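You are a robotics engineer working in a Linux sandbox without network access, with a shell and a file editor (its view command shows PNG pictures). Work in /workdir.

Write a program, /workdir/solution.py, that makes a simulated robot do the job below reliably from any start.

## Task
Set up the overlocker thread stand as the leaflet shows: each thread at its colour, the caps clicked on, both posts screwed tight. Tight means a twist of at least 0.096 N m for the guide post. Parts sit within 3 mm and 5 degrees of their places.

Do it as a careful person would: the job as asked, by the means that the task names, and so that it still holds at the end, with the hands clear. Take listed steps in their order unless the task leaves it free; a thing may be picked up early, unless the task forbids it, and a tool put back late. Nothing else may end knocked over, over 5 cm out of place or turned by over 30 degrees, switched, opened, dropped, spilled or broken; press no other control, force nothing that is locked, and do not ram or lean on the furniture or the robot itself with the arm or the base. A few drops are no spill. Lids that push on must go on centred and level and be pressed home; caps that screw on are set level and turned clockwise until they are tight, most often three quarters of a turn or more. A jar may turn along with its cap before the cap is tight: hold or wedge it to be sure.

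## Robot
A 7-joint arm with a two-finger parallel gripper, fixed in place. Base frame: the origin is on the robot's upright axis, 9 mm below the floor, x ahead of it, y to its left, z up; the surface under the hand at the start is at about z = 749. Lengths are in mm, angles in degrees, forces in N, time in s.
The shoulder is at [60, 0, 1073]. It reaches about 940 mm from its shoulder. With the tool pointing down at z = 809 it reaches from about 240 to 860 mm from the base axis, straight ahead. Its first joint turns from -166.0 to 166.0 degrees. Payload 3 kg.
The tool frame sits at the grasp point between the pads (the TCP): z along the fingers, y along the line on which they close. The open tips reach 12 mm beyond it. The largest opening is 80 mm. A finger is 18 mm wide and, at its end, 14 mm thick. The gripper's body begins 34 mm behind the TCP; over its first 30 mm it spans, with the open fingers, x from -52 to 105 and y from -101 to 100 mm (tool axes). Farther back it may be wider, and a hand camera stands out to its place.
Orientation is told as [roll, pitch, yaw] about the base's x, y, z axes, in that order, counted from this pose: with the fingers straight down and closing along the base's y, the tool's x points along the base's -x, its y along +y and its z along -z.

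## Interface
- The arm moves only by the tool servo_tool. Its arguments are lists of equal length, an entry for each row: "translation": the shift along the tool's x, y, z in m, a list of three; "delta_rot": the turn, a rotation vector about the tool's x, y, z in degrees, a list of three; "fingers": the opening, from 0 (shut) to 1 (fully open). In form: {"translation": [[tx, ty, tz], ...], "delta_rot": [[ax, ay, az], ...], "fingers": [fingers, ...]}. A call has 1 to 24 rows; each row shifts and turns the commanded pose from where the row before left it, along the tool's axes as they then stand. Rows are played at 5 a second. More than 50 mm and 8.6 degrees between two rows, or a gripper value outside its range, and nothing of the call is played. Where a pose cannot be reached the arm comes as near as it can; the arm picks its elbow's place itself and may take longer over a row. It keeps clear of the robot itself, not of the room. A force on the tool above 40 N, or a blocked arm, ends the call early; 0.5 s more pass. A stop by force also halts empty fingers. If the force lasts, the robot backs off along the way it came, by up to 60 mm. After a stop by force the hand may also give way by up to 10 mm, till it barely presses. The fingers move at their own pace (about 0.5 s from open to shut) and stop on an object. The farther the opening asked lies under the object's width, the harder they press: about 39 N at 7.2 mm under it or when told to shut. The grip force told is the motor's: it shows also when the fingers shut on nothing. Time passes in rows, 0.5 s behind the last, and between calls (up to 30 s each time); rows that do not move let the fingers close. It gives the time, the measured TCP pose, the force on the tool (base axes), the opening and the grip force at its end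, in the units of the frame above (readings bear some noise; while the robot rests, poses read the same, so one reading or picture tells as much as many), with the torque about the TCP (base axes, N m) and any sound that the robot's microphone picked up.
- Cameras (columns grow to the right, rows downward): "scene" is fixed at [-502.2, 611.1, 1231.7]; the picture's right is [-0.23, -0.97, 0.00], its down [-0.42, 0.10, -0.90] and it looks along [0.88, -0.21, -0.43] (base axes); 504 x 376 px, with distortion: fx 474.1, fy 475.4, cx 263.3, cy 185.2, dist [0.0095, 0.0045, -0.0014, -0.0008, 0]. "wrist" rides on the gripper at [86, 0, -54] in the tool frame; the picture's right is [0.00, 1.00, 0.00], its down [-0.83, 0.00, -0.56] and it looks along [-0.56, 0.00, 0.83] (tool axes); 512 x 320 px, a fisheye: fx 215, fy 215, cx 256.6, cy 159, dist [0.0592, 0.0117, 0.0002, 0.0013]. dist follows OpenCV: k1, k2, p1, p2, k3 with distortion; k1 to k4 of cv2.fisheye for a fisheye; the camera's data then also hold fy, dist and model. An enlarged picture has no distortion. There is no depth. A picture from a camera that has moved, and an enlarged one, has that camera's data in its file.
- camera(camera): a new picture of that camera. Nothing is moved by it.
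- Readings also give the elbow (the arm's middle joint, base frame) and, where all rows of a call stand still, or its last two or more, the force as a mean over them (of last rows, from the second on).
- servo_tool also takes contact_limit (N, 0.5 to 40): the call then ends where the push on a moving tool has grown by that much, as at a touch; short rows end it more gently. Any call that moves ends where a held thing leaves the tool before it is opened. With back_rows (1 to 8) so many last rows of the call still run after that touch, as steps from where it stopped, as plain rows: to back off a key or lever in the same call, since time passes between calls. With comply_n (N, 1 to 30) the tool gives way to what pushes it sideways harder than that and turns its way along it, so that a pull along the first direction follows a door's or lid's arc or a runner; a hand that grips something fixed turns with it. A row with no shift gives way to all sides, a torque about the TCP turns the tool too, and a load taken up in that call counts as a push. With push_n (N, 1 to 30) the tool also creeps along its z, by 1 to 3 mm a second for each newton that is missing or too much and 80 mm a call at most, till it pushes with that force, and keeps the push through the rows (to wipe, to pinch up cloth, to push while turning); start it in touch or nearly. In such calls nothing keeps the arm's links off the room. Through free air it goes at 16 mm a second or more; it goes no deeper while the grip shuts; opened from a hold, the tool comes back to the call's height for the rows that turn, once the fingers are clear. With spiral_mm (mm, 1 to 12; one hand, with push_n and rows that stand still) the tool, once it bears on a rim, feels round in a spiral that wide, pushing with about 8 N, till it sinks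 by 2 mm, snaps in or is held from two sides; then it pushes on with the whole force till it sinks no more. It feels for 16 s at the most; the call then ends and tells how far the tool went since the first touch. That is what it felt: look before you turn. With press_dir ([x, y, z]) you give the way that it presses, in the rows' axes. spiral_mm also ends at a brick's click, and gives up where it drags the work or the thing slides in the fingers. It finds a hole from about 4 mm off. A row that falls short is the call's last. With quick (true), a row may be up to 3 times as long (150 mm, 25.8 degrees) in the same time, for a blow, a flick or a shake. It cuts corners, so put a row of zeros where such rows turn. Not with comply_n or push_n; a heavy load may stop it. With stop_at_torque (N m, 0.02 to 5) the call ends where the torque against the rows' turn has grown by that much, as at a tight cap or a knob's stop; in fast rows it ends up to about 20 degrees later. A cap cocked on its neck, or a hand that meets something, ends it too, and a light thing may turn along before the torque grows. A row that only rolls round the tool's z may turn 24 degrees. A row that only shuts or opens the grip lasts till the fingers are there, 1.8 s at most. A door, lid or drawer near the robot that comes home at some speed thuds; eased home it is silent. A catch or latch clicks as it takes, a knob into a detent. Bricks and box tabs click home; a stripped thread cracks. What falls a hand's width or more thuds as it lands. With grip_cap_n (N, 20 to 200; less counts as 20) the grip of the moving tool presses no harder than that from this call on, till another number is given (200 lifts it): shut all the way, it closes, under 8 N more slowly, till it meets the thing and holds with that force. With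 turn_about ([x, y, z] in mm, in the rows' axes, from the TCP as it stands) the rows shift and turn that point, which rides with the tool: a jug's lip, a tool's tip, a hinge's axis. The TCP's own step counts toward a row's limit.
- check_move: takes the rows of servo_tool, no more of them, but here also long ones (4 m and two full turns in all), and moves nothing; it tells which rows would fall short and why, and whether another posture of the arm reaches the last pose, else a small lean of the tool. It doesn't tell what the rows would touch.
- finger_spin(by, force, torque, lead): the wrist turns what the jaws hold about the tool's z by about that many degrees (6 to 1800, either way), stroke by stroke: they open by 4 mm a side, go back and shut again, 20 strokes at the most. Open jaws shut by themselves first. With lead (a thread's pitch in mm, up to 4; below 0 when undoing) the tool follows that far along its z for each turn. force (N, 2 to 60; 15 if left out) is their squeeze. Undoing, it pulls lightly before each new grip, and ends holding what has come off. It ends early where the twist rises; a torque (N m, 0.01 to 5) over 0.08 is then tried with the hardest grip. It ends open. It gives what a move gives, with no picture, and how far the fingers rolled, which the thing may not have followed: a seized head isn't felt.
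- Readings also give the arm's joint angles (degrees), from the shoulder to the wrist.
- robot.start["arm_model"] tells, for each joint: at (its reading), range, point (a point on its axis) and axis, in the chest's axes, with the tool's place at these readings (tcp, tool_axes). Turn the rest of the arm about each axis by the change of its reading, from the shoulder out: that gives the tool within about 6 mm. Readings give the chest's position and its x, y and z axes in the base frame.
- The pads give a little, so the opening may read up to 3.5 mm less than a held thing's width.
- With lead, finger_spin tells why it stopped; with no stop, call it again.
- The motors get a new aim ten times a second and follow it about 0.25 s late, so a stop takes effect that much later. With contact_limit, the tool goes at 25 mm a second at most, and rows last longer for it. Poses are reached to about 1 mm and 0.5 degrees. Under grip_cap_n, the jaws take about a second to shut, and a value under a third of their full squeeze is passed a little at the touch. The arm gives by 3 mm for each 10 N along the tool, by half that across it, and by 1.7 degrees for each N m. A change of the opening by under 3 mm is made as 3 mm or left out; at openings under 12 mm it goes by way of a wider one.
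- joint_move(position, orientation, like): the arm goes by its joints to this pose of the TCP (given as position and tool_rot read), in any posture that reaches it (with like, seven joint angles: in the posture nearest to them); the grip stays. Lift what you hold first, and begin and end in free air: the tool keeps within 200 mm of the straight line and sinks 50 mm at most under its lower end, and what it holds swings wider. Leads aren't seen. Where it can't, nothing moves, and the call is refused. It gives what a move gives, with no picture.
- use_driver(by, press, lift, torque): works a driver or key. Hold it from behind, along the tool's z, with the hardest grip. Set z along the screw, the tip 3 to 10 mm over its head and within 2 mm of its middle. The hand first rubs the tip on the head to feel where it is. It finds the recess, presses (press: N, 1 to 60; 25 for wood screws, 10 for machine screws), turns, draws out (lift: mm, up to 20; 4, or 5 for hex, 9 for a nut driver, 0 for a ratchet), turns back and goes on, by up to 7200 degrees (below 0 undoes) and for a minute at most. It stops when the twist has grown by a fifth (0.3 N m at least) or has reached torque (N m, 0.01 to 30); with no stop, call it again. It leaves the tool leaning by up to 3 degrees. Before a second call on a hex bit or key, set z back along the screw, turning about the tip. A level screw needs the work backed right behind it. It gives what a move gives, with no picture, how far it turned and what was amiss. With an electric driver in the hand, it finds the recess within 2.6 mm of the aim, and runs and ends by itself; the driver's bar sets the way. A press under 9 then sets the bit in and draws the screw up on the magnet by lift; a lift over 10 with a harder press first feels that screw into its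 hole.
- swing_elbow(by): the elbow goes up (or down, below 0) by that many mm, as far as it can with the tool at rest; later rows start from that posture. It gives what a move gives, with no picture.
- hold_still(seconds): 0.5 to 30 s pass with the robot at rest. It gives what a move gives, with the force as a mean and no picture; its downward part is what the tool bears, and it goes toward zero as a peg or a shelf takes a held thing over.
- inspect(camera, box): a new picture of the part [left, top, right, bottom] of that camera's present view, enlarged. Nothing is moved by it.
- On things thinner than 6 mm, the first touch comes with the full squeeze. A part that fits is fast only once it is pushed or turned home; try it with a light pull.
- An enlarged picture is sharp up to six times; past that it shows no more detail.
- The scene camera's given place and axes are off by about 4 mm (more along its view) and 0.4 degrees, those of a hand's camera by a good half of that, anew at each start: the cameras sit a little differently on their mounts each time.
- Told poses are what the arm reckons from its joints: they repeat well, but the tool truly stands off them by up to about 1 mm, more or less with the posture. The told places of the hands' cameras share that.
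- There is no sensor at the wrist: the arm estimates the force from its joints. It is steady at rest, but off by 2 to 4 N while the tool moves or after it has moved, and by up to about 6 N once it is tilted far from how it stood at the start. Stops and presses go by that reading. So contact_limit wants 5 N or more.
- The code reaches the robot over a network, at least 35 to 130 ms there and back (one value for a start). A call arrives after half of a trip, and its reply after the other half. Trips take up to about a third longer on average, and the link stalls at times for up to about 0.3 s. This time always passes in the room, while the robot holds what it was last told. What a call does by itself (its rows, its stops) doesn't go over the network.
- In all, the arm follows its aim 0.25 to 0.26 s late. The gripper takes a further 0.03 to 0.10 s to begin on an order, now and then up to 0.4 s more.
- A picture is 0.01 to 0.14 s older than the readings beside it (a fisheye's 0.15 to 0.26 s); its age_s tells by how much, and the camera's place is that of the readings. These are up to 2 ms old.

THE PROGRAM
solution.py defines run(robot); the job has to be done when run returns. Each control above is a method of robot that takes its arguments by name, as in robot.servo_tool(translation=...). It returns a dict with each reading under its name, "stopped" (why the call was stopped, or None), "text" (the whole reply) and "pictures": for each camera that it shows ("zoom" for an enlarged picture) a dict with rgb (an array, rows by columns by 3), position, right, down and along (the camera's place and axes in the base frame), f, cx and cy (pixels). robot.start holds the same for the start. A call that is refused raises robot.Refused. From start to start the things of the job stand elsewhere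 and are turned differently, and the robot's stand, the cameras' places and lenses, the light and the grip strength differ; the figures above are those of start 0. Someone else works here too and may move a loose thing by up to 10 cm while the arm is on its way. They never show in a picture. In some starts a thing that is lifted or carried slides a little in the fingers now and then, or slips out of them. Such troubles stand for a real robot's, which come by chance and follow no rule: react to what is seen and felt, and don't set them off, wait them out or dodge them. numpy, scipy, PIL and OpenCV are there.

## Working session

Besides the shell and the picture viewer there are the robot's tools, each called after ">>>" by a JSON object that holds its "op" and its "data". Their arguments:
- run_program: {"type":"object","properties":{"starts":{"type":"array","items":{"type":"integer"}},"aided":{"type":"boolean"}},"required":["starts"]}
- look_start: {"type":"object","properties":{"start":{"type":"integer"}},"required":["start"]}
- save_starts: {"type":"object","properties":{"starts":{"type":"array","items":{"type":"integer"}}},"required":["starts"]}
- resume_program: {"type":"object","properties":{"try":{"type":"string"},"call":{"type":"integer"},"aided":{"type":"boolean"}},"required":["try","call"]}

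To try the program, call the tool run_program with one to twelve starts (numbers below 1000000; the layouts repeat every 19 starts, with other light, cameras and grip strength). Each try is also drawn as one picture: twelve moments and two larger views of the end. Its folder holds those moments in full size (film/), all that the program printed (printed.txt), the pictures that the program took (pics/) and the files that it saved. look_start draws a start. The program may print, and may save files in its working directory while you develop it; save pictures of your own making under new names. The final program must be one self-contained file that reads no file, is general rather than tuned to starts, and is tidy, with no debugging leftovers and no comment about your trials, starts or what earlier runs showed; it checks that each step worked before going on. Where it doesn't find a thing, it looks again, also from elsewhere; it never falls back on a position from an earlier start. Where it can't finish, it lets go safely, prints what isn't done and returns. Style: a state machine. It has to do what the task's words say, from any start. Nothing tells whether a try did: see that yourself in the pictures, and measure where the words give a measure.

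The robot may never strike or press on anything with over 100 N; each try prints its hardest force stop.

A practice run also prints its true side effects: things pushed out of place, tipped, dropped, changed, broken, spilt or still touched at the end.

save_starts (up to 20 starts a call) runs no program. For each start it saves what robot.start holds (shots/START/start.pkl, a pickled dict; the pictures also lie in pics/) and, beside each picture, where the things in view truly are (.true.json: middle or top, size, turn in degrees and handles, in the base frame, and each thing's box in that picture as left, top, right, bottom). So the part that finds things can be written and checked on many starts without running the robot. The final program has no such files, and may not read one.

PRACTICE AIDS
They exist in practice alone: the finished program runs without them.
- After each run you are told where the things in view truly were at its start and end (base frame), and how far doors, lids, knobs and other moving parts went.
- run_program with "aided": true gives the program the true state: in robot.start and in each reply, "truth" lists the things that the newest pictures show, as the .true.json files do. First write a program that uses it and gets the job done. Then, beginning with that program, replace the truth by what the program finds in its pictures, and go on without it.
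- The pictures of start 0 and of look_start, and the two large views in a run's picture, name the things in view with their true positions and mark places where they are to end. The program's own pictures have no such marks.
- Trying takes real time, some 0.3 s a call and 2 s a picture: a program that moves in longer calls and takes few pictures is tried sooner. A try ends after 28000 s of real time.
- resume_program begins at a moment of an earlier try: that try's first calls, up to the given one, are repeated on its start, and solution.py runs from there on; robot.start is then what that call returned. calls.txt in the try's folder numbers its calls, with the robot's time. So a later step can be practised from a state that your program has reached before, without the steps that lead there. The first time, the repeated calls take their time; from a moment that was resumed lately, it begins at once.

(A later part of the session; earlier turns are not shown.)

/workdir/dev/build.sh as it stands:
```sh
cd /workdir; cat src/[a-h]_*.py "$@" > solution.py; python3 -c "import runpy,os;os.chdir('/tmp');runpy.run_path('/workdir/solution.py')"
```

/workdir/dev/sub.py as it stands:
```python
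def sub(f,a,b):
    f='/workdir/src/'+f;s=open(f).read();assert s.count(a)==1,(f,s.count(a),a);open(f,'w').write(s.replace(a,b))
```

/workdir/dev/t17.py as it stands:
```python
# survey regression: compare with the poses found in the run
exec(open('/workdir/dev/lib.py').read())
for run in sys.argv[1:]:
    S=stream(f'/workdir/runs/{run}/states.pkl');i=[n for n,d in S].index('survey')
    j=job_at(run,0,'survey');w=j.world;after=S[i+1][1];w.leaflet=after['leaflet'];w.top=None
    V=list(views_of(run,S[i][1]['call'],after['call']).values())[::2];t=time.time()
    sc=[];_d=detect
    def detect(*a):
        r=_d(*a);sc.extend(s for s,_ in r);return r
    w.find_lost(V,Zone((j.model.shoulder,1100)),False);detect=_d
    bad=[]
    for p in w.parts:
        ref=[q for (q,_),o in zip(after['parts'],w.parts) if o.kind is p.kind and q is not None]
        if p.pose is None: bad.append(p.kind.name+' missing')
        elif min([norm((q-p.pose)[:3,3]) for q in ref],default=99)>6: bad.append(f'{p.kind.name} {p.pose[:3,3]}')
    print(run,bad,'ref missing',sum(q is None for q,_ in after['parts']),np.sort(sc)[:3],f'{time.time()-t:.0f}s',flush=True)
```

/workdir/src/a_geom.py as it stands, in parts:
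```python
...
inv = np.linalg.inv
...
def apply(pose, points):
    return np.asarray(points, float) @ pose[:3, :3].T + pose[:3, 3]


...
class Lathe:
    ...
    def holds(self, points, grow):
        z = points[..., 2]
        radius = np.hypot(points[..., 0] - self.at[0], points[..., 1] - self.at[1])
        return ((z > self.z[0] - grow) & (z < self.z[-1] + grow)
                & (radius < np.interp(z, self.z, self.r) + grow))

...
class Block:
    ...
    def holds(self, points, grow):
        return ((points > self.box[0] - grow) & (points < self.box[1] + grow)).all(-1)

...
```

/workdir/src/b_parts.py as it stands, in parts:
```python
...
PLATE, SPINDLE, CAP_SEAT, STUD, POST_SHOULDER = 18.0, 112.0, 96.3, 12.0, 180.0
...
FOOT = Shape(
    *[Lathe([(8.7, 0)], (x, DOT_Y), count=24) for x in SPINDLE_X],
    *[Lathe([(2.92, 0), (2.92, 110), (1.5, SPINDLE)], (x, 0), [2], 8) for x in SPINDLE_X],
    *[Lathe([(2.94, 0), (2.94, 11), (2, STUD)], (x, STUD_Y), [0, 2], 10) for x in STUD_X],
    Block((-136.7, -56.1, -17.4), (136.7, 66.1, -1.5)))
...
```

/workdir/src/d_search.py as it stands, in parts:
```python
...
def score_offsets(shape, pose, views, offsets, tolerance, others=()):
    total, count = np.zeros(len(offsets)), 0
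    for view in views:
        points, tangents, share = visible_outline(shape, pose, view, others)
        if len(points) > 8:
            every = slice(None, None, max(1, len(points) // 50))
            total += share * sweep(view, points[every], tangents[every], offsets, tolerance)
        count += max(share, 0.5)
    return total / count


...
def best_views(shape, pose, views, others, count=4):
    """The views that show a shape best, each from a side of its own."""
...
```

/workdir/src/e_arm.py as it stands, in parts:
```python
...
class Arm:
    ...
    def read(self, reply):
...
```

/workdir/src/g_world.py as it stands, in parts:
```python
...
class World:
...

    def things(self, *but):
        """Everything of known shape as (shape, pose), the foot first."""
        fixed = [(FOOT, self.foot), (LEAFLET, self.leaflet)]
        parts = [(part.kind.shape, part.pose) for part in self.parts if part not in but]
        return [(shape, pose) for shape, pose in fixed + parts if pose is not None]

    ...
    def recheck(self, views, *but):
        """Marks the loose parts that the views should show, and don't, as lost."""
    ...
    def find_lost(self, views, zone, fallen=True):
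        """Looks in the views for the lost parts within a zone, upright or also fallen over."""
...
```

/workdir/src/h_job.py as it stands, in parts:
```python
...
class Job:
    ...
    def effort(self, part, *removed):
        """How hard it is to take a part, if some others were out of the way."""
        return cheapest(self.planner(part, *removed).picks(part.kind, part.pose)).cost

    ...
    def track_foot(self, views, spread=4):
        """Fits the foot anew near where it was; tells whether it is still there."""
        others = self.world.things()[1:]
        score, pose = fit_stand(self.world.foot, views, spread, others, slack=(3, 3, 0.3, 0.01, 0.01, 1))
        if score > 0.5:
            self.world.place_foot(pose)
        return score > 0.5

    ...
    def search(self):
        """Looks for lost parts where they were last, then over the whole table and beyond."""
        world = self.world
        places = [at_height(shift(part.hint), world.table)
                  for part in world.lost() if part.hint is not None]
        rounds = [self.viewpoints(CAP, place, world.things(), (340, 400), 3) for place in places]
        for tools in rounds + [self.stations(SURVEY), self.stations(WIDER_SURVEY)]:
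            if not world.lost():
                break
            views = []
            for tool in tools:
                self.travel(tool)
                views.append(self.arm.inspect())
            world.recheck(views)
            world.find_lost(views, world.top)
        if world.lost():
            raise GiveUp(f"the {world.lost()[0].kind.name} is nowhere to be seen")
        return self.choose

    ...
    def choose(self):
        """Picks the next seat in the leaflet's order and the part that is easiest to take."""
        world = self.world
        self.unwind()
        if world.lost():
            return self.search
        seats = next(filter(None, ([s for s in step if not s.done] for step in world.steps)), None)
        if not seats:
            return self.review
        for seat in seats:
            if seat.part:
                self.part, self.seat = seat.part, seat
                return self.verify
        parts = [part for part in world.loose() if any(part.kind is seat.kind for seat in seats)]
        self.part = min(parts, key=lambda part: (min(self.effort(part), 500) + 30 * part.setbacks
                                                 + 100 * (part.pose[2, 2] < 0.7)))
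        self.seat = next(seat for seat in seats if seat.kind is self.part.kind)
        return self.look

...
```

View /tmp/a.png

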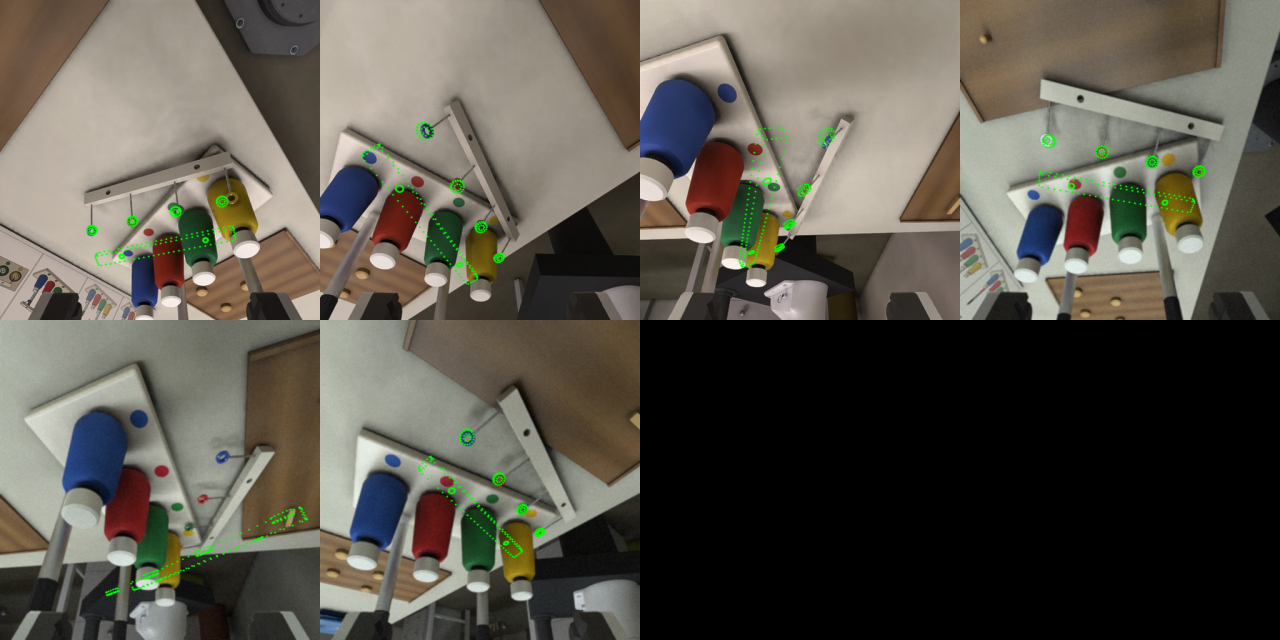

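```bash
cd /workdir && cat src/f_room.py src/e_arm.py
```

```text
# ---------------------------------------------------------------- the room


def find_leaflet(cloud, table):
    """The leaflet's pose from the largest steep plane in a point cloud, or None."""
    points = cloud[cloud[:, 2] > table + 20]
    if len(points) < 100:
        return None
    a, b, c = points[np.random.default_rng(0).integers(len(points), size=(3, 1500))]
    normals = unit(np.cross(b - a, c - a))
    near = np.abs(points @ normals.T - (normals * a).sum(1)) < 4
    points = points[near[:, (near.sum(0) * (np.abs(np.abs(normals[:, 2]) - 0.5) < 0.1)).argmax()]]
    points = points[norm(points - np.median(points, 0), axis=1) < 290]
    if len(points) < 100:
        return None
    middle = points.mean(0)
    normal = np.linalg.svd(points - middle, full_matrices=False)[2][2]
    normal *= np.sign(normal[2])
    across = unit(np.cross(EZ, normal))
    up = np.cross(normal, across)
    middle += across * np.percentile((points - middle) @ across, (1, 99)).mean()
    return frame(np.array([across, up, normal]).T, middle + up * (table - middle[2]) / up[2])


def find_clutter(cloud, table, things):
    """Points of things on the table other than the given (shape, pose) pairs, thickened."""
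    points = cloud[(cloud[:, 2] > table + 25) & (cloud[:, 2] < table + 300)]
    known = cKDTree(np.vstack([apply(pose, shape.skin) for shape, pose in things])[:, :2])
    points = points[known.query(points[:, :2])[0] > 30]
    if len(points):
        points = points[cKDTree(points).query(points, 5)[0][:, -1] < 25]
    return (points[:, None] + grid(8, 4)).reshape(-1, 3)


def find_spots(views, table, things, cell=4.0):
    """Bare places of the table, those under lying threads too, and the free radius about each."""
    places = grid(1100, cell) + (table + 2) * EZ
    side = int(np.sqrt(len(places)))
    seen, plain = np.zeros((2, len(places)))
    for view in views:
        slope = GRAIN * np.hypot(*(norm(g, axis=2) for g in view.gradients(2.0)))
        for shape, pose in things:
            skin = apply(pose, shape.skin)
            if shape is THREAD and abs(pose[2, 2]) < 0.5 and view.shows(skin).any():
                wider = (skin[::5, None] + grid(6, 6)).reshape(-1, 3)
                cv2.fillConvexPoly(slope, cv2.convexHull(np.int32(view.project(wider))), 0)
        shown = view.shows(places)
        seen += shown
        plain += shown & view.pick(cv2.dilate(slope, np.ones((5, 5))) < 9, view.project(places))
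        view.cache.clear()
    bare = ((plain > 0.6 * seen) & (seen > 1)).reshape(side, side).astype(np.uint8)
    room = cell * cv2.distanceTransform(bare, cv2.DIST_L2, 5)
    patches = cv2.connectedComponents((room > 14).astype(np.uint8))[1]
    corners = np.vstack([apply(pose, shape.skin if shape is LEAFLET else shape.middle)
                         for shape, pose in things])[:, 1::-1] / cell
    among = cv2.fillConvexPoly(np.zeros_like(bare), cv2.convexHull(np.int32(corners + side // 2)), 1)
    free = (np.isin(patches, patches[among > 0]) & (room > 25)
            & (cell * cv2.distanceTransform(1 - among, cv2.DIST_L2, 5) < 280))
    free[np.arange(side) % 4 > 0] = free[:, np.arange(side) % 4 > 0] = False
    return places[free.ravel()] - 2 * EZ, room[free]


class Zone:
    """The convex patch of ground over which the hand may go; beyond it there may be walls."""

    WAYS = heading(np.arange(0, 360, 5))

    def __init__(self, *groups):
        """Each group is some points and a margin around them."""
        self.bounds = np.vstack([points @ self.WAYS.T + margin for points, margin in groups]).max(0)

    def holds(self, points):
        return (points @ self.WAYS.T < self.bounds).all((-1, -2))


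class Relief:
    """A height map of things, to tell whether something can come down among them."""

    CELL = 1.0

    def __init__(self, points):
        self.corner = points[:, :2].min(0) - 40
        cells = self.cells(points)
        self.maps = {0: np.zeros(cells.max(0) + int(40 / self.CELL), np.float32)}
        np.maximum.at(self.maps[0], tuple(cells.T), points[:, 2])

    def cells(self, points):
        return np.rint((points[..., :2] - self.corner) / self.CELL).astype(int)

    def depth(self, points, margin):
        """How far sets of points (..., n, 3) must rise to keep a margin from everything."""
        if margin not in self.maps:
            size = 2 * int(round(margin / self.CELL)) + 1
            disc = cv2.getStructuringElement(cv2.MORPH_ELLIPSE, (size, size))
            self.maps[margin] = cv2.dilate(self.maps[0], disc) + margin
        heights = self.maps[margin]
        x, y = np.moveaxis(np.clip(self.cells(points), 0, np.array(heights.shape) - 1), -1, 0)
        return (heights[x, y] - points[..., 2]).max(-1)


BODY_SKIN = box_skin(HAND_BODY, 9)
BALL = np.vstack([np.cos(dip) * heading(np.arange(0, 360, 15)) - np.sin(dip) * EZ
                  for dip in np.radians((0, 25, 45, 60, 75))])
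STEEPEST = 62.0         # the most that the tool may lean
STROKE = 22.0           # about how far a stroke of the fingertips rolls or drags a part
Move = collections.namedtuple("Move", "cost tool grasp goal")
NO_MOVE = Move(np.inf, None, None, None)


def cheapest(moves):
    return min(moves, key=lambda move: move.cost, default=NO_MOVE)


def spread_out(poses, points):
    poses = np.array(poses)
    return points @ poses[:, :3, :3].transpose(0, 2, 1) + poses[:, None, :3, 3]


class Planner:
    """Rates tool poses by their clearance, lean and distance from the arm's limits."""

    def __init__(self, model, world, obstacles):
        self.model, self.world, self.table, self.zone = model, world, world.table, world.zone
        self.relief = Relief(obstacles)

    def links(self, tools):
        """Points on the wrist and forearm for each tool pose, and the room left in the joints."""
        _, places, axes, left = self.model.solve(tools)
        elbow, wrist, hinge = places[:, 3], places[:, 5], axes[:, 5]
        centres = [wrist, places[:, 6], wrist + 70 * hinge, wrist - 70 * hinge,
                   *(wrist + t * (elbow - wrist) for t in (0.2, 0.4, 0.6))]
        return np.hstack([centre[:, None] + 58 * BALL for centre in centres]), left

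    def crowding(self, points, margins):
        cost = np.zeros(len(points))
        for margin, price in zip(margins[::-1], (4, 10, 25, np.inf)):
            cost[self.relief.depth(points, margin) > 0] = price
        return cost

    def costs(self, tools, gap, floor):
        """The cost of each tool pose with the fingers gap apart and above a floor."""
        tools = np.array(tools)
        lean = np.degrees(np.arccos(np.clip(-tools[:, 2, 2], -1, 1)))
        roll = np.degrees(np.arcsin(np.clip(np.abs(tools[:, 2, 1]), 0, 1)))
        cost = np.where((lean < STEEPEST) & (roll < 30), 0.25 * lean + lean ** 2 / 150 + 0.4 * roll, np.inf)
        for skin, lowest, margins in ((box_skin(finger_boxes(gap), 4), floor, (1, 3, 6, 10)),
                                      (BODY_SKIN, self.table + 15, (4, 8, 14, 22))):
            left = np.isfinite(cost)
            points = spread_out(tools[left], skin)
            cost[left] += np.where(points[..., 2].min(1) < lowest, np.inf,
                                   self.crowding(points, margins))
        left = np.isfinite(cost)
        if left.any():
            points, room = self.links(np.vstack([tools[left], shift(110 * EZ) @ tools[left]]))
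            points, room = points[:left.sum()], room.reshape(2, -1).min(0)
            fits = ((room > 3) & (points[..., 2].min(1) > self.table + 25)
                    & self.zone.holds(points[:, ::3])
                    & self.zone.holds(spread_out(tools[left], box_skin(HAND_BODY, 300))))
            cost[left] += np.where(fits, 0.7 * np.maximum(25 - room, 0), np.inf)
            cost[left] += self.crowding(points, (8, 10, 14, 22))
        for pose in self.world.shunned:
            cost += 30 * ((norm((tools - pose)[:, :2, 3], axis=1) < 25)
                          & (np.abs(tools[:, :3, 1] @ pose[:3, 1]) > 0.8)
                          & (tools[:, :3, 2] @ pose[:3, 2] > 0.85))
        return cost

    def best_turn(self, kind, pose, grasp, slack, floor):
        """The cheapest way to hold a part at a pose with a grasp, over its equal turns."""
        if len(kind.turns) > 1:
            pose = pose @ turn(bearing(pose[2, :2]) * EZ)
        goals = [pose @ turn(a * EZ) for a in kind.turns]
        tools = np.array(goals) @ inv(grasp.held)
        costs = self.costs(tools, grasp.width + slack, floor) + grasp.cost
        return Move(costs.min(), tools[costs.argmin()], grasp, goals[costs.argmin()])

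    def picks(self, kind, pose, pitch=180):
        """The possible ways to take a part with grasps of up to some pitch."""
        floor = max(kind.shape.lowest(pose) - (8 if kind.shape is BAR else 0), self.table) + 1.5
        tilt = angle(pose[:3, 2], EZ)
        moves = [self.best_turn(kind, pose, grasp, 8, floor)
                 for grasp in kind.grasps()
                 if abs(abs(grasp.pitch) - tilt) < STEEPEST and abs(grasp.pitch) <= pitch]
        return [move for move in moves if move.cost < np.inf]

    def onto_seat(self, kind, seat, grasp):
        """The best way to hold a part with a grasp where it is let go over its seat."""
        return self.best_turn(kind, shift(kind.drop * EZ) @ seat, grasp, 6, self.table + PLATE)

    def onto_table(self, part, grasp, tip, rest):
        """The best way to put a part down at one of its landings, so that it is easy to take."""
        kind, (places, room) = part.kind, self.world.spots
        skin = apply(resting(kind.shape, np.zeros(3), tip, 0), kind.shape.skin)
        radius = norm(skin[:, :2], axis=1).max()
        disc = grid(1, 0.05)
        disc = disc[norm(disc, axis=1) <= 1]
        price = np.abs(norm((places - self.model.shoulder)[:, :2], axis=1) - 620) / 12
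        price += norm((places - part.pose[:3, 3])[:, :2], axis=1) / 15
        price += np.where(room < 0.7 * radius, np.inf, 0.5 * np.maximum(radius + 35 - room, 0))
        apart_from_work = cKDTree(self.world.busy(part)[:, :2]).query(places[:, :2])[0]
        price += 0.4 * np.maximum(skin[:, 2].max() - apart_from_work, 0)
        for reach, height, cost in ((radius + 12, 8, np.inf), (radius + 50, 45, 20), (200, 110, 8)):
            price[self.relief.depth(places[:, None] + reach * disc + height * EZ, 8) > 0] += cost
        moves = []
        for _ in range(6):
            if not np.isfinite(price).any() or len(moves) > 5:
                break
            place, extra = places[price.argmin()], price.min()
            price[norm(places - place, axis=1) < 45] = np.inf
            for side in (180, 150, 210, 120, 240, 90, 270) if tip or len(kind.turns) == 1 else (0,):
                goal = resting(kind.shape, place, tip, self.model.outward(place) + side)
                move = self.best_turn(kind, goal, grasp, 10, self.table + 0.3)
                if move.cost < np.inf:
                    after = resting(kind.shape, place, rest, bearing(goal[:3, 1]) - 90)
                    onward = cheapest(self.picks(kind, after, 0.75 * rest)).cost
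                    if onward < np.inf:
                        moves.append(move._replace(cost=move.cost + extra + onward))
        return cheapest(moves)

    def stroke(self, kind, pose, way):
        """The best way to roll or drag a part along under the shut fingertips, from tool to goal."""
        skin, lying = apply(pose, kind.shape.skin), abs(pose[2, 2]) < 0.5
        rolls = lying and abs(way @ pose[:3, 2]) < 0.5
        for lead, share in itertools.product((1, 0) if rolls else (0,), (1, 0.5, 1.5) if lying else (1,)):
            top = apply(pose, share * kind.shape.middle)
            top[2] = skin[norm((skin - top)[:, :2], axis=1) < (6 if lying else 15), 2].max()
            ends, gains = [], []
            for spin, pitch in itertools.product(range(0, 360, 15), range(-45, 46, 15)):
                axes = rot((bearing(way) + spin) * EZ) @ DOWN @ rot(pitch * EY)
                x, y, _ = way @ axes
                # A rolling part's touch wanders over the fingertips, from middle + half to middle - half.
                middle, half = (-9 * np.sign(pitch), 0, FINGERTIP), 11 * np.sign(y) * EY * rolls
                if rolls and abs(y) < 0.6 and abs(pitch) < 20:
                    middle, half = FINGERTIP * EZ, 8 * np.sign(x) * EX
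                gains.append((1 + lead) * way @ axes @ half if rolls else STROKE)
                ends += [frame(axes, top - axes @ (middle + lead * half)),
                         frame(axes, top - axes @ (middle - half) + gains[-1] * way)]
            costs = self.costs(ends, 0, self.table).reshape(-1, 2).mean(1)
            costs += np.where(np.array(gains) > 7, 4 * (STROKE - np.array(gains)), np.inf)
            if costs.min() < np.inf:
                return Move(costs.min(), ends[2 * costs.argmin()], None, ends[2 * costs.argmin() + 1])
        return NO_MOVE

    def way_out(self, kind, pose):
        """The first stroke, with its direction, that brings a low part to where it can be taken."""
        skin, ways = apply(pose, kind.shape.skin), heading(bearing(pose[:3, 2]) + np.array([0, 90]))
        fringe, closed = {(0, 0): (0, None)}, set()
        while fringe and len(closed) < 150 and np.ptp(skin[:, 2]) < 70:
            cell = min(fringe, key=lambda key: fringe[key][0])
            (cost, first), offset = fringe.pop(cell), STROKE * (cell @ ways)
            closed.add(cell)
            if self.picks(kind, shift(offset) @ pose):
                return first
            for step in ((1, 0), (-1, 0), (0, 1), (0, -1)):
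                way, onward = step @ ways, (cell[0] + step[0], cell[1] + step[1])
                moved = skin + offset + STROKE * way
                if (onward not in closed and self.relief.depth(moved, 1) < 8
                        and self.world.top.holds(moved + TILE * way)):
                    move = self.stroke(kind, shift(offset) @ pose, way)
                    if cost + 40 + move.cost < fringe.get(onward, NO_MOVE)[0]:
                        fringe[onward] = cost + 40 + move.cost, first or (move, way)
        return None

    def crossing(self, way, skin, floor):
        """The lowest heights at which the tool can follow a way with the points that it carries."""
        points = spread_out(way, skin)
        rise = np.maximum(self.relief.depth(points, 22), floor - points[..., 2].min(1))
        links, room = self.links(way)
        rise = np.maximum(rise, np.where(room > 0, self.relief.depth(links, 22), rise))
        return np.array(way)[:, 2, 3] + rise


# ---------------------------------------------------------------- the arm


class Setback(Exception):
    """A step did not work out; the job looks again and retries."""


class Blocked(Setback):
    """The hand did not get where it was sent, so the next attempt should go another way."""


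class Kinematics:
    """The arm's joint model, to tell which poses it reaches with the elbow up."""

    def __init__(self, start):
        model = start["arm_model"]
        chest = frame(np.array(start["chest axes"]).T, start["chest position"])
        self.at = np.array(model["at"])
        self.low, self.high = np.array(model["range"]).T
        self.points = apply(chest, model["point"])
        self.axes = unit(np.array(model["axis"]) @ chest[:3, :3].T)
        self.tool = chest @ frame(np.array(model["tool_axes"]).T, model["tcp"])
        self.shoulder = self.points[0]

    def forward(self, joints):
        """Tool poses, joint places and joint axes for rows of joint angles."""
        chain = np.tile(np.eye(4), (len(joints), 1, 1))
        points, axes = [], []
        for point, axis, change in zip(self.points, self.axes, (joints - self.at).T):
            points.append(chain[:, :3, :3] @ point + chain[:, :3, 3])
            axes.append(chain[:, :3, :3] @ axis)
            link = np.tile(np.eye(4), (len(joints), 1, 1))
            link[:, :3, :3] = rot(change[:, None] * axis)
            link[:, :3, 3] = point - link[:, :3, :3] @ point
            chain = chain @ link
        return chain @ self.tool, np.stack(points, 1), np.stack(axes, 1)

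    def outward(self, point):
        return bearing(point - self.shoulder)

    def split(self, pose):
        """The tool's lean and spin as the arm sees them; spin breaks where the wrist ends."""
        axes = rot(-self.outward(pose[:3, 3]) * EZ) @ pose[:3, :3]
        lean = swing(-EZ, axes[:, 2])
        spin = bearing((lean.T @ axes @ DOWN)[:, 0])
        return rotvec(lean), (spin + 135) % 360 - 135

    def join(self, position, lean, spin):
        axes = rot(self.outward(position) * EZ) @ rot(lean) @ rot(spin * EZ) @ DOWN
        return frame(axes, position)

    def between(self, a, b, fractions):
        """Poses on a straight way from a to b that keeps the wrist within its range."""
        ends = [(pose[:3, 3], *self.split(pose)) for pose in (a, b)]
        return [self.join(*((1 - t) * u + t * v for u, v in zip(*ends))) for t in fractions]

    def solve(self, poses):
        """Joint angles, places and axes, and the degrees left to the nearest limit, by pose."""
        poses = np.array(poses)
        joints = np.array([(self.outward(pose[:3, 3]), 25, 0, 105, 0, 50, -self.split(pose)[1])
                           for pose in poses])
        ease = np.array([1, 1, 0.15, 1, 1, 1, 1])
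        for _ in range(25):
            tools, points, axes = self.forward(joints)
            twist = poses[:, :3, :3] @ tools[:, :3, :3].transpose(0, 2, 1)
            error = np.hstack([(poses - tools)[:, :3, 3] / 300,
                               Rotation.from_matrix(twist).as_rotvec()])
            columns = np.concatenate([np.cross(axes, tools[:, None, :3, 3] - points) / 300, axes], 2)
            columns *= ease[:, None]
            system = columns.transpose(0, 2, 1) @ columns + 2e-4 * np.eye(6)
            change = np.degrees(columns @ np.linalg.solve(system, error[..., None]))[..., 0] * ease
            change /= np.maximum(np.abs(change).max(1, keepdims=True) / 20, 1)
            joints = np.clip(joints + change, self.low, self.high)
        left = np.minimum(joints - self.low, self.high - joints).min(1)
        stretch, sag, wrist_flip = joints[:, 3] - 30, 45 - np.abs(joints[:, 2]), joints[:, 5] + 5
        left = np.min([left, stretch, sag, np.maximum(wrist_flip, 6)], 0)
        return joints, points, axes, np.where(norm(error, axis=1) < 0.003, left, -1)


class Arm:
    """Moves the tool to poses and takes pictures."""

    def __init__(self, robot):
        self.robot = robot
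        self.model = Kinematics(robot.start)
        self.mount, self.cast = MOUNT, None
        self.lens = View(robot.start["pictures"]["wrist"], WIDE, MOUNT)
        self.opening = WIDE
        self.heard = ""
        self.read(robot.start)

    def read(self, reply):
        axes = Rotation.from_euler("xyz", reply["tool_rot"], degrees=True).as_matrix() @ DOWN
        self.pose = frame(axes, reply["position"])
        self.gap = reply["finger_gap"]
        self.force = np.array(reply["force"])
        self.elbow = np.array(reply["elbow"])
        joints = np.array(reply["joint angles"])
        self.wound = (abs(joints[2]) > 75 or abs(joints[4]) > 95
                      or min(*(joints - self.model.low), *(self.model.high - joints)) < 2)
        self.heard += str(reply.get("heard", ""))
        return reply

    def play(self, poses, **options):
        """Runs the tool through poses, one a row; tells why it was stopped, if it was."""
        steps = [inv(a) @ b for a, b in zip([self.pose] + poses, poses)]
        for first in range(0, len(steps), 24):
            rows = steps[first:first + 24]
            reply = self.read(self.robot.servo_tool(
                translation=[(row[:3, 3] / 1000).round(7).tolist() for row in rows],
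                delta_rot=[rotvec(row).round(4).tolist() for row in rows],
                fingers=[self.opening / WIDE] * len(rows), **options))
            if "left the tool" in (reply["stopped"] or ""):
                raise Setback(reply["stopped"])
            if reply["stopped"]:
                return reply["stopped"]
        return None

    def line(self, a, b, pace):
        """Rows from a to b that start and end gently."""
        samples = self.model.between(a, b, np.linspace(0, 1, 13))
        turned = 12 * max(norm(rotvec(inv(u) @ v)) for u, v in zip(samples, samples[1:]))
        count = int(np.ceil(max(norm((b - a)[:3, 3]) / pace, turned / 8, 1e-6)))
        lengths = np.ones(1) if count < 2 else np.array([0.5, *[1] * (count - 1), 0.5])
        return self.model.between(a, b, np.cumsum(lengths) / lengths.sum())

    def move(self, *way, pace=40, rest=0):
        """Goes through free air by the given poses, then rests for some rows."""
        start = self.pose
        poses = [pose for a, b in zip((start, *way), way) for pose in self.line(a, b, pace)]
        stopped = self.play(poses + [poses[-1]] * rest)
        if stopped:
            reached = np.argmin([apart(self.pose, pose) for pose in poses])
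            self.play(self.line(self.pose, ([start] * 3 + poses)[reached], 15))
            raise Blocked(stopped)
        if apart(self.pose, way[-1]) > 12:
            raise Blocked("the arm fell short")

    def probe(self, pose, limit=7, pace=5):
        """Goes slowly to a pose and tells whether something stopped the tool on the way."""
        return bool(self.play(self.line(self.pose, pose, pace), contact_limit=limit))

    def nudge(self, offset):
        """Shifts the arm's aim, whether or not the tool can follow."""
        return self.play([shift(offset) @ self.pose] * 3)

    def grip(self, opening, rows=3):
        self.opening = float(np.clip(opening, 0, WIDE))
        self.play([self.pose] * rows)

    def spin(self, by, **options):
        """Turns what lies between the fingers; tells how far they rolled and why they stopped."""
        reply = self.read(self.robot.finger_spin(by=by, force=20, **options))
        self.opening = min(self.gap, WIDE)
        return reply.get("fingers rolled", 0), reply["stopped"] or ""

    def lift_elbow(self):
        """Brings the elbow back up, where the plans count on it, if it has sagged to a side."""
        if norm(self.model.solve([self.pose])[1][0, 3] - self.elbow) > 60:
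            with contextlib.suppress(self.robot.Refused):
                self.read(self.robot.swing_elbow(by=200))

    def climb(self, height):
        """Goes straight up to a height, or as near to it as the arm can."""
        self.play(self.line(self.pose, at_height(self.pose, max(height, height_of(self.pose))), 15))

    def unwind(self, pose):
        """Goes by the joints to a pose, in the posture that the plans count on."""
        turned = Rotation.from_matrix(pose[:3, :3] @ DOWN).as_euler("xyz", degrees=True)
        with contextlib.suppress(self.robot.Refused):
            self.read(self.robot.joint_move(position=pose[:3, 3].tolist(), orientation=turned.tolist(),
                                            like=self.model.solve([pose])[0][0].tolist()))

    def inspect(self, box=(140, 0, 372, 232)):
        """An enlarged picture; by default of all that lies ahead of the fingers."""
        reply = self.robot.inspect(camera="wrist", box=[int(edge) for edge in box])
        return View(reply["pictures"]["zoom"], self.gap, self.mount, self.cast)

    def zoom(self, points, margin=6):
        """An enlarged picture that takes in the given points."""
        self.lens.tool = self.pose
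        self.lens.remount(self.mount)
        pixels = self.lens.project(np.asarray(points))
        size = np.array(self.lens.rgb.shape[1::-1])
        low = np.clip(pixels.min(0) - margin, (70, 0), size - (90, 20))
        high = np.clip(pixels.max(0) + margin, low + 20, size - (70, 0))
        middle, half = (low + high) / 2, np.clip((high - low) / 2, 38, 150)
        return self.inspect([*np.maximum(middle - half, 0), *np.minimum(middle + half, size)])

    def viewpoint(self, point, distance, spin, off=24, tip=0):
        """A tool pose, tipped about its y, that sees a point off degrees beside the tool's z."""
        axes = rot((self.model.outward(point) + spin) * EZ) @ DOWN @ rot(tip * EY)
        return frame(axes, point - axes @ (distance * rot(-off * EY)[:, 2] + self.mount[:3, 3]))
```

```bash
cd /workdir && for f in runs/*/trace.txt; do grep -n -i -E "left the tool|no longer in|test drop" $f | grep -v "test drop" | while IFS= read l; do n=${l%%:*}; echo "$f $(head -$n $f | grep -E '^[A-Z_]+ c' | tail -1 | cut -c1-50) | ${l#*:}" | cut -c1-170; done; done; echo; for f in runs/01[4-8]*/trace.txt; do echo "$f $(grep -E '^[A-Z_]+ c' $f| tail -1 | cut -c1-50) slides: $(grep -E 'held s' $f | awk '$4>2.5' | wc -l)"; done
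```

```text
runs/014_start0/trace.txt CARRY c112 t192 r207 centring cone 1  | !! carry: stopped in row 3: the held thing left the tool; the commanded pose is now the measured one
runs/015_start0/trace.txt CARRY c438 t678 r789 cap 9  | !! carry: stopped in row 6: the held thing left the tool; the commanded pose is now the measured one
runs/016_start25/trace.txt PICK c219 t365 r914 yellow thread 4  | !! pick: stopped in row 5: the held thing left the tool; the commanded pose is now the measured one
runs/016_start46/trace.txt SET_DOWN c244 t416 r936 red thread   | !! set_down: stopped in row 5: the held thing left the tool; the commanded pose is now the measured one
runs/017_start46/trace.txt CARRY c195 t316 r322 centring cone 3  | !! carry: stopped in row 24: the held thing left the tool; the commanded pose is now the measured one
runs/019_start13/trace.txt PICK c79 t133 r193 centring cone 0  | !! pick: stopped in row 4: the held thing left the tool; the commanded pose is now the measured one
runs/019_start13/trace.txt CARRY c567 t970 r938 cap 8  | !! carry: stopped in row 5: the held thing left the tool; the commanded pose is now the measured one
runs/023_start35/trace.txt CARRY c689 t1096 r1060 cap 11  | !! carry: stopped in row 11: the held thing left the tool; the commanded pose is now the measured one
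runs/023_start35/trace.txt RECOVER c690 t1100 r1065 cap 11  | !! recover: stopped in row 1: the held thing left the tool; the commanded pose is now the measured one
runs/023_start37/trace.txt CARRY c124 t209 r250 centring cone 1  | !! carry: stopped in row 8: the held thing left the tool; the commanded pose is now the measured one
runs/025_start50/trace.txt CARRY c800 t1318 r1368 cap 11  | !! carry: stopped in row 6: the held thing left the tool; the commanded pose is now the measured one
runs/025_start59/trace.txt SET_DOWN c1098 t1944 r2120 guide post   | !! set_down: stopped in row 6: the held thing left the tool; the commanded pose is now the measured o

runs/014_start0/trace.txt SCREW c532 t890 r888 guide post 12  slides: 0
runs/014_start23/trace.txt LEAVE c388 t696 r641 blue thread 7  slides: 0
runs/014_start26/trace.txt SCREW c573 t996 r960 guide post 12  slides: 0
runs/015_start0/trace.txt LEAVE c748 t1362 r1714 guide bar 14  slides: 1
runs/015_start23/trace.txt LEAVE c727 t1328 r1693 guide bar 14  slides: 0
runs/015_start29/trace.txt LEAVE c468 t744 r826 green thread 5  slides: 0
runs/015_start3/trace.txt LEAVE c834 t1519 r1806 blue thread 7  slides: 2
runs/016_start20/trace.txt LEAVE c754 t1510 r2082 guide bar 14  slides: 0
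runs/016_start24/trace.txt SURVEY c17 t27 r25    slides: 0
runs/016_start25/trace.txt LEAVE c996 t1975 r2508 guide post 13  slides: 3
runs/016_start40/trace.txt LEAVE c881 t1765 r2297 guide bar 14  slides: 1
runs/016_start46/trace.txt LEAVE c501 t878 r1370 red thread 6  slides: 0
runs/016_start48/trace.txt SURVEY c17 t28 r26    slides: 0
runs/016_start53/trace.txt SURVEY c15 t26 r23    slides: 0
runs/016_start55/trace.txt SURVEY c15 t26 r23    slides: 0
runs/017_start24/trace.txt LEAVE c690 t1071 r902 red thread   slides: 0
runs/017_start46/trace.txt LEAVE c531 t893 r812 centring cone   slides: 1
runs/017_start48/trace.txt LEAVE c832 t1403 r1164 blue thread   slides: 2
runs/017_start53/trace.txt LEAVE c721 t1377 r1401 guide bar 14  slides: 0
runs/017_start55/trace.txt LEAVE c827 t1542 r1485 guide bar 14  slides: 0
runs/018_start24/trace.txt LEAVE c755 t1364 r1465 guide bar 14  slides: 0
runs/018_start25/trace.txt LEAVE c781 t1430 r1585 guide bar 14  slides: 0
runs/018_start26/trace.txt LEAVE c774 t1433 r1519 guide bar 14  slides: 0
runs/018_start46/trace.txt LEAVE c758 t1372 r1508 guide bar 14  slides: 3
runs/018_start48/trace.txt LEAVE c854 t1613 r1708 guide bar 14  slides: 1
```

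```bash
cd /workdir && grep -n -E "LOSE|not where|REFIND" runs/01[5-8]*/trace.txt | cut -c6-140 | head -50; ls runs/018_start24; cat dev/sum.sh
```

```text
015_start0/trace.txt:16:!! pick: the centring cone is not where it was
015_start0/trace.txt:36:   LOSE centring cone [536.4 305.2 749. ] t0.1 [84.6 85.9 88.4 11.2]
015_start0/trace.txt:188:   LOSE cap [231.  542.2 901.5] t0.8 [97.2 96.7 55.9 92.5]
015_start0/trace.txt:191:   LOSE cap [110.7 501.4 754.4] t8.4 [96.7 55.9 92.5 33.9]
015_start0/trace.txt:192:   LOSE cap [ 24.4 613.8 754.4] t1.4 [55.9 92.5 33.9 12.9]
015_start0/trace.txt:273:REFIND_FOOT c642 t982 r1134 guide post 12 
015_start29/trace.txt:132:   LOSE cap [430.8 486.8 738.2] t11.8 [97.8 98.  82.2 34. ]
015_start29/trace.txt:136:!! pick: the cap is not where it was
015_start29/trace.txt:144:   LOSE cap [395.5 528.5 739.9] t0.3 [10.7 11.5 10.9  9.4]
015_start3/trace.txt:172:!! pick: the red thread is not where it was
015_start3/trace.txt:177:   LOSE red thread [358.2 643.1 742.9] t0.1 [ 9.8 18.4 14.1 13.8]
016_start25/trace.txt:86:   LOSE yellow thread [863.3 276.1 806.3] t94.2 [88.8 88.8 87.7 96.6]
016_start25/trace.txt:343:REFIND_FOOT c741 t1435 r1982 guide post 13 
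016_start25/trace.txt:386:REFIND_FOOT c824 t1672 r2291 guide post 13 
016_start25/trace.txt:391:REFIND_FOOT c841 t1704 r2314 guide post 13 
016_start25/trace.txt:396:REFIND_FOOT c858 t1733 r2335 guide post 13 
016_start25/trace.txt:401:REFIND_FOOT c875 t1762 r2358 guide post 13 
016_start25/trace.txt:406:REFIND_FOOT c892 t1792 r2380 guide post 13 
016_start25/trace.txt:411:REFIND_FOOT c909 t1822 r2401 guide post 13 
016_start25/trace.txt:416:REFIND_FOOT c926 t1852 r2422 guide post 13 
016_start25/trace.txt:421:REFIND_FOOT c943 t1881 r2443 guide post 13 
016_start25/trace.txt:427:REFIND_FOOT c961 t1913 r2465 guide post 13 
016_start25/trace.txt:432:REFIND_FOOT c978 t1943 r2487 guide post 13 
016_start40/trace.txt:171:   LOSE blue thread [787.2 -56.1 781.4] t112.6 [25.6 35.5 35.5 29.5]
016_start46/trace.txt:16:!! pick: the centring cone is not where it was
016_start46/trace.txt:36:   LOSE centring cone [637.7 304.4 744.9] t21.0 [84.8 71.6 90.3 12.2]
016_start46/trace.txt:97:   LOSE red thread [514.  636.5 928.2] t93.9 [82.8 87.3 92.3 92.3]
016_start46/trace.txt:101:   LOSE yellow thread [397.5 812.  745. ] t0.5 [87.3 92.3 92.3 15.9]
017_start46/trace.txt:74:   LOSE centring cone [688.5 353.7 876.6] t50.4 [85.9 58.7 92.4 93.3]
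017_start46/trace.txt:80:   LOSE centring cone [139.7 456.8 742.1] t22.1 [14.8 19.5 16.4 19.9]
017_start46/trace.txt:89:   LOSE centring cone [330.2 704.8 741.7] t26.9 [ 7.  20.  12.2 20.8]
017_start46/trace.txt:111:   LOSE centring cone [677.2 242.  772. ] t115.0 [24.9 50.6 57.3 57.3]
017_start48/trace.txt:137:   LOSE blue thread [466.  674.1 764.8] t94.0 [16.  21.1 18.6 14.9]
017_start48/trace.txt:176:   LOSE green thread [653.4 223.4 787.8] t112.8 [10.1 16.1 19.2 13.9]
018_start26/trace.txt:108:   LOSE cap [219.4 527.7 746.3] t20.5 [68.9 85.6 54.5 42.9]
018_start48/trace.txt:145:!! roll_aside: the blue thread is not where it was
018_start48/trace.txt:150:   LOSE blue thread [487.7 676.8 765.1] t94.1 [80.6 80.6 80.7 13.7]
018_start48/trace.txt:207:   LOSE green thread [357.9 703.4 785.8] t112.7 [17.8 17.9 17.9 17.4]
calls.txt
film
film.png
pics
printed.txt
solution.py
start.pkl
states.pkl
trace.txt
views.pkl
for f in /workdir/runs/$1*/trace.txt; do echo "== $(basename $(dirname $f)) stage $(grep -c ^SET_DOWN $f) search $(grep -c ^SEARCH $f) refind $(grep -c ^REFIND $f) unwind $(grep -c UNWIND $f) $(grep ^rss $f | cut -c1-18)"; grep -n "^!! [a-z]\|STOP\|Error" $f | cut -c1-${2:-110}; done
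```

```bash
cd /workdir && cat dev/sub.py && python3 - <<'E'
exec(open('dev/sub.py').read())
sub('h_job.py','''        self.part = min(parts, key=lambda part: (min(self.effort(part), 500) + 30 * part.setbacks
                                                 + 100 * (part.pose[2, 2] < 0.7)))
''','''        self.part = min(list(filter(world.on_foot, parts)) or parts, key=lambda part: (
            min(self.effort(part), 500) + 30 * part.setbacks + 100 * (part.pose[2, 2] < 0.7)))
''')
sub('g_world.py','''    def things(self, *but):''','''    def on_foot(self, part):
        """Whether a part's middle lies over the foot's plate."""
        x, y, _ = apply(inv(self.foot) @ part.pose, part.kind.shape.middle)
        return FOOT.holds(np.array([[x, y, -PLATE / 2]]), 0)[0]

    def things(self, *but):''')
sub('h_job.py','''            world.recheck(views)
            world.find_lost(views, world.top)''','''            self.track_foot(best_views(FOOT, world.foot, views, world.things()[1:]), 15)
            world.recheck(views)
            world.find_lost(views, world.top)''')
E
cat src/a_geom.py | sed -n 95,203p; python3 dev/t17.py 018_start24 025_start38 025_start54 023_start35
```

```text
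def sub(f,a,b):
    f='/workdir/src/'+f;s=open(f).read();assert s.count(a)==1,(f,s.count(a),a);open(f,'w').write(s.replace(a,b))
        skins.append(points[((points == low) | (points == high)).any(1)])
    return np.vstack(skins)


def grid(half, step, first=EX, second=EY):
    ticks = step * np.arange(-int(half / step), int(half / step) + 1)
    return (ticks[:, None, None] * first + ticks[:, None] * second).reshape(-1, 3)


# ---------------------------------------------------------------- shapes


class Lathe:
    """A solid of revolution about z from (radius, height) pairs; one pair makes a flat ring.

    The pairs listed in rings show as edges, those in faint only from close by,
    and those in soft only where they are part of the silhouette.
    """

    def __init__(self, profile, at=(0, 0), rings=None, count=32, faint=(), soft=()):
        self.r, self.z = np.array(profile, float).T
        self.at = np.array([at[0], at[1], 0.0])
        self.rings = range(len(profile)) if rings is None else rings
        self.count, self.faint, self.soft = count, faint, soft

    def edges(self, eye):
        eye = eye - self.at
        round_ = heading(bearing(eye) + (np.arange(self.count) + 0.5) * 360 / self.count)
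        for i in (*self.rings, *self.soft, *(self.faint if norm(eye) < 300 else ())):
            out = round_
            if i in self.soft:
                dr, dz = np.diff([self.r[i - 1:i + 2], self.z[i - 1:i + 2]])
                facing = dz * (out @ eye - self.r[i])[:, None] - dr * (eye[2] - self.z[i])
                out = out[facing.prod(1) < 0]
            yield self.at + self.r[i] * out + self.z[i] * EZ, out[:, [1, 0, 2]] * [-1, 1, 0]
        for r, z, dr, dz in zip(self.r, self.z, np.diff(self.r), np.diff(self.z)):
            if dz < 5:
                continue
            cos = (r + dr / dz * (eye[2] - z)) / max(norm(eye[:2]), 1e-6)
            t = np.linspace(0.08, 0.92, int(np.clip(round(dz / 3), 3, 16)))[:, None]
            for side in (-1, 1) if abs(cos) < 1 else ():
                out = heading(bearing(eye) + side * np.degrees(np.arccos(cos)))
                yield (self.at + (r + t * dr) * out + (z + t * dz) * EZ,
                       np.tile(unit(dr * out + dz * EZ), (len(t), 1)))

    def holds(self, points, grow):
        z = points[..., 2]
        radius = np.hypot(points[..., 0] - self.at[0], points[..., 1] - self.at[1])
        return ((z > self.z[0] - grow) & (z < self.z[-1] + grow)
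                & (radius < np.interp(z, self.z, self.r) + grow))

    def skin(self):
        for z in np.linspace(self.z[0], self.z[-1], int(np.ptp(self.z) / 4) + 2):
            r = np.interp(z, self.z, self.r)
            yield self.at + z * EZ + r * heading(np.linspace(0, 360, int(1.6 * r) + 3, endpoint=False))


class Block:
    """A box between two corners."""

    def __init__(self, low, high, drawn=True):
        self.box = np.array([low, high], float)
        self.drawn = drawn

    def lines(self, spacing):
        for axis, a, b in itertools.product(range(3), (0, 1), (0, 1)):
            low, high = self.box[:, axis]
            count = int((high - low) / spacing) + 3
            points = np.empty((count, 3))
            points[:, axis] = low + (high - low) * (np.arange(count) + 0.5) / count
            points[:, axis - 1], points[:, axis - 2] = self.box[a, axis - 1], self.box[b, axis - 2]
            yield points, np.tile(np.eye(3)[axis], (count, 1))

    def edges(self, eye):
        return self.lines(9) if self.drawn else ()

    def holds(self, points, grow):
        return ((points > self.box[0] - grow) & (points < self.box[1] + grow)).all(-1)

    def skin(self):
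        yield box_skin([self.box], 4)


class Shape:
    """A rigid thing made of solids."""

    RAY = np.array([0.6, 1.2, 2, 3, 4.5, 6.5, 9, 12, 16, 21, 27, 35, 45, 60, 80, 110, 150])

    def __init__(self, *solids):
        self.solids = solids
        self.skin = np.vstack([points for solid in solids for points in solid.skin()])
        self.height = float(self.skin[:, 2].max())
        self.middle = self.height / 2 * EZ
        self.reach = norm(self.skin - self.middle, axis=1).max()
        self.core = self.middle + 0.6 * (self.skin[::3] - self.middle)

    def holds(self, points, grow):
        return np.any([solid.holds(points, grow) for solid in self.solids], 0)

    def lowest(self, pose):
        return apply(pose, self.skin)[:, 2].min()

    def outline(self, eye):
        """Points and tangents of the edges seen from eye, all in the thing's own frame."""
        edges = [edge for solid in self.solids for edge in solid.edges(eye)]
        points, tangents = (np.vstack(column) for column in zip(*edges))
        rays = points[:, None] + self.RAY[:, None] * unit(eye - points)[:, None]
        seen = ~self.holds(rays, -0.03).any(1)
        return points[seen], tangents[seen]
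018_start24 [] ref missing 0 [0.78 0.8  0.8 ] 29s
025_start38 [] ref missing 0 [0.75 0.79 0.81] 30s
025_start54 [] ref missing 0 [0.77 0.79 0.8 ] 34s
023_start35 [] ref missing 0 [0.75 0.76 0.77] 43s
```

```bash
cd /workdir && python3 - <<'E'
exec(open('dev/sub.py').read())
sub('d_search.py','    return total / count\n','    return total / max(count, 0.5)\n')
E
sh dev/build.sh dev/wrap.py; free -m; df -h . | tail -1
```

```text
               total        used        free      shared  buff/cache   available
Mem:            3984         413        3088          13         729        3571
Swap:              0           0           0
/dev/vda        252G  6.4G   75G   8% /
```

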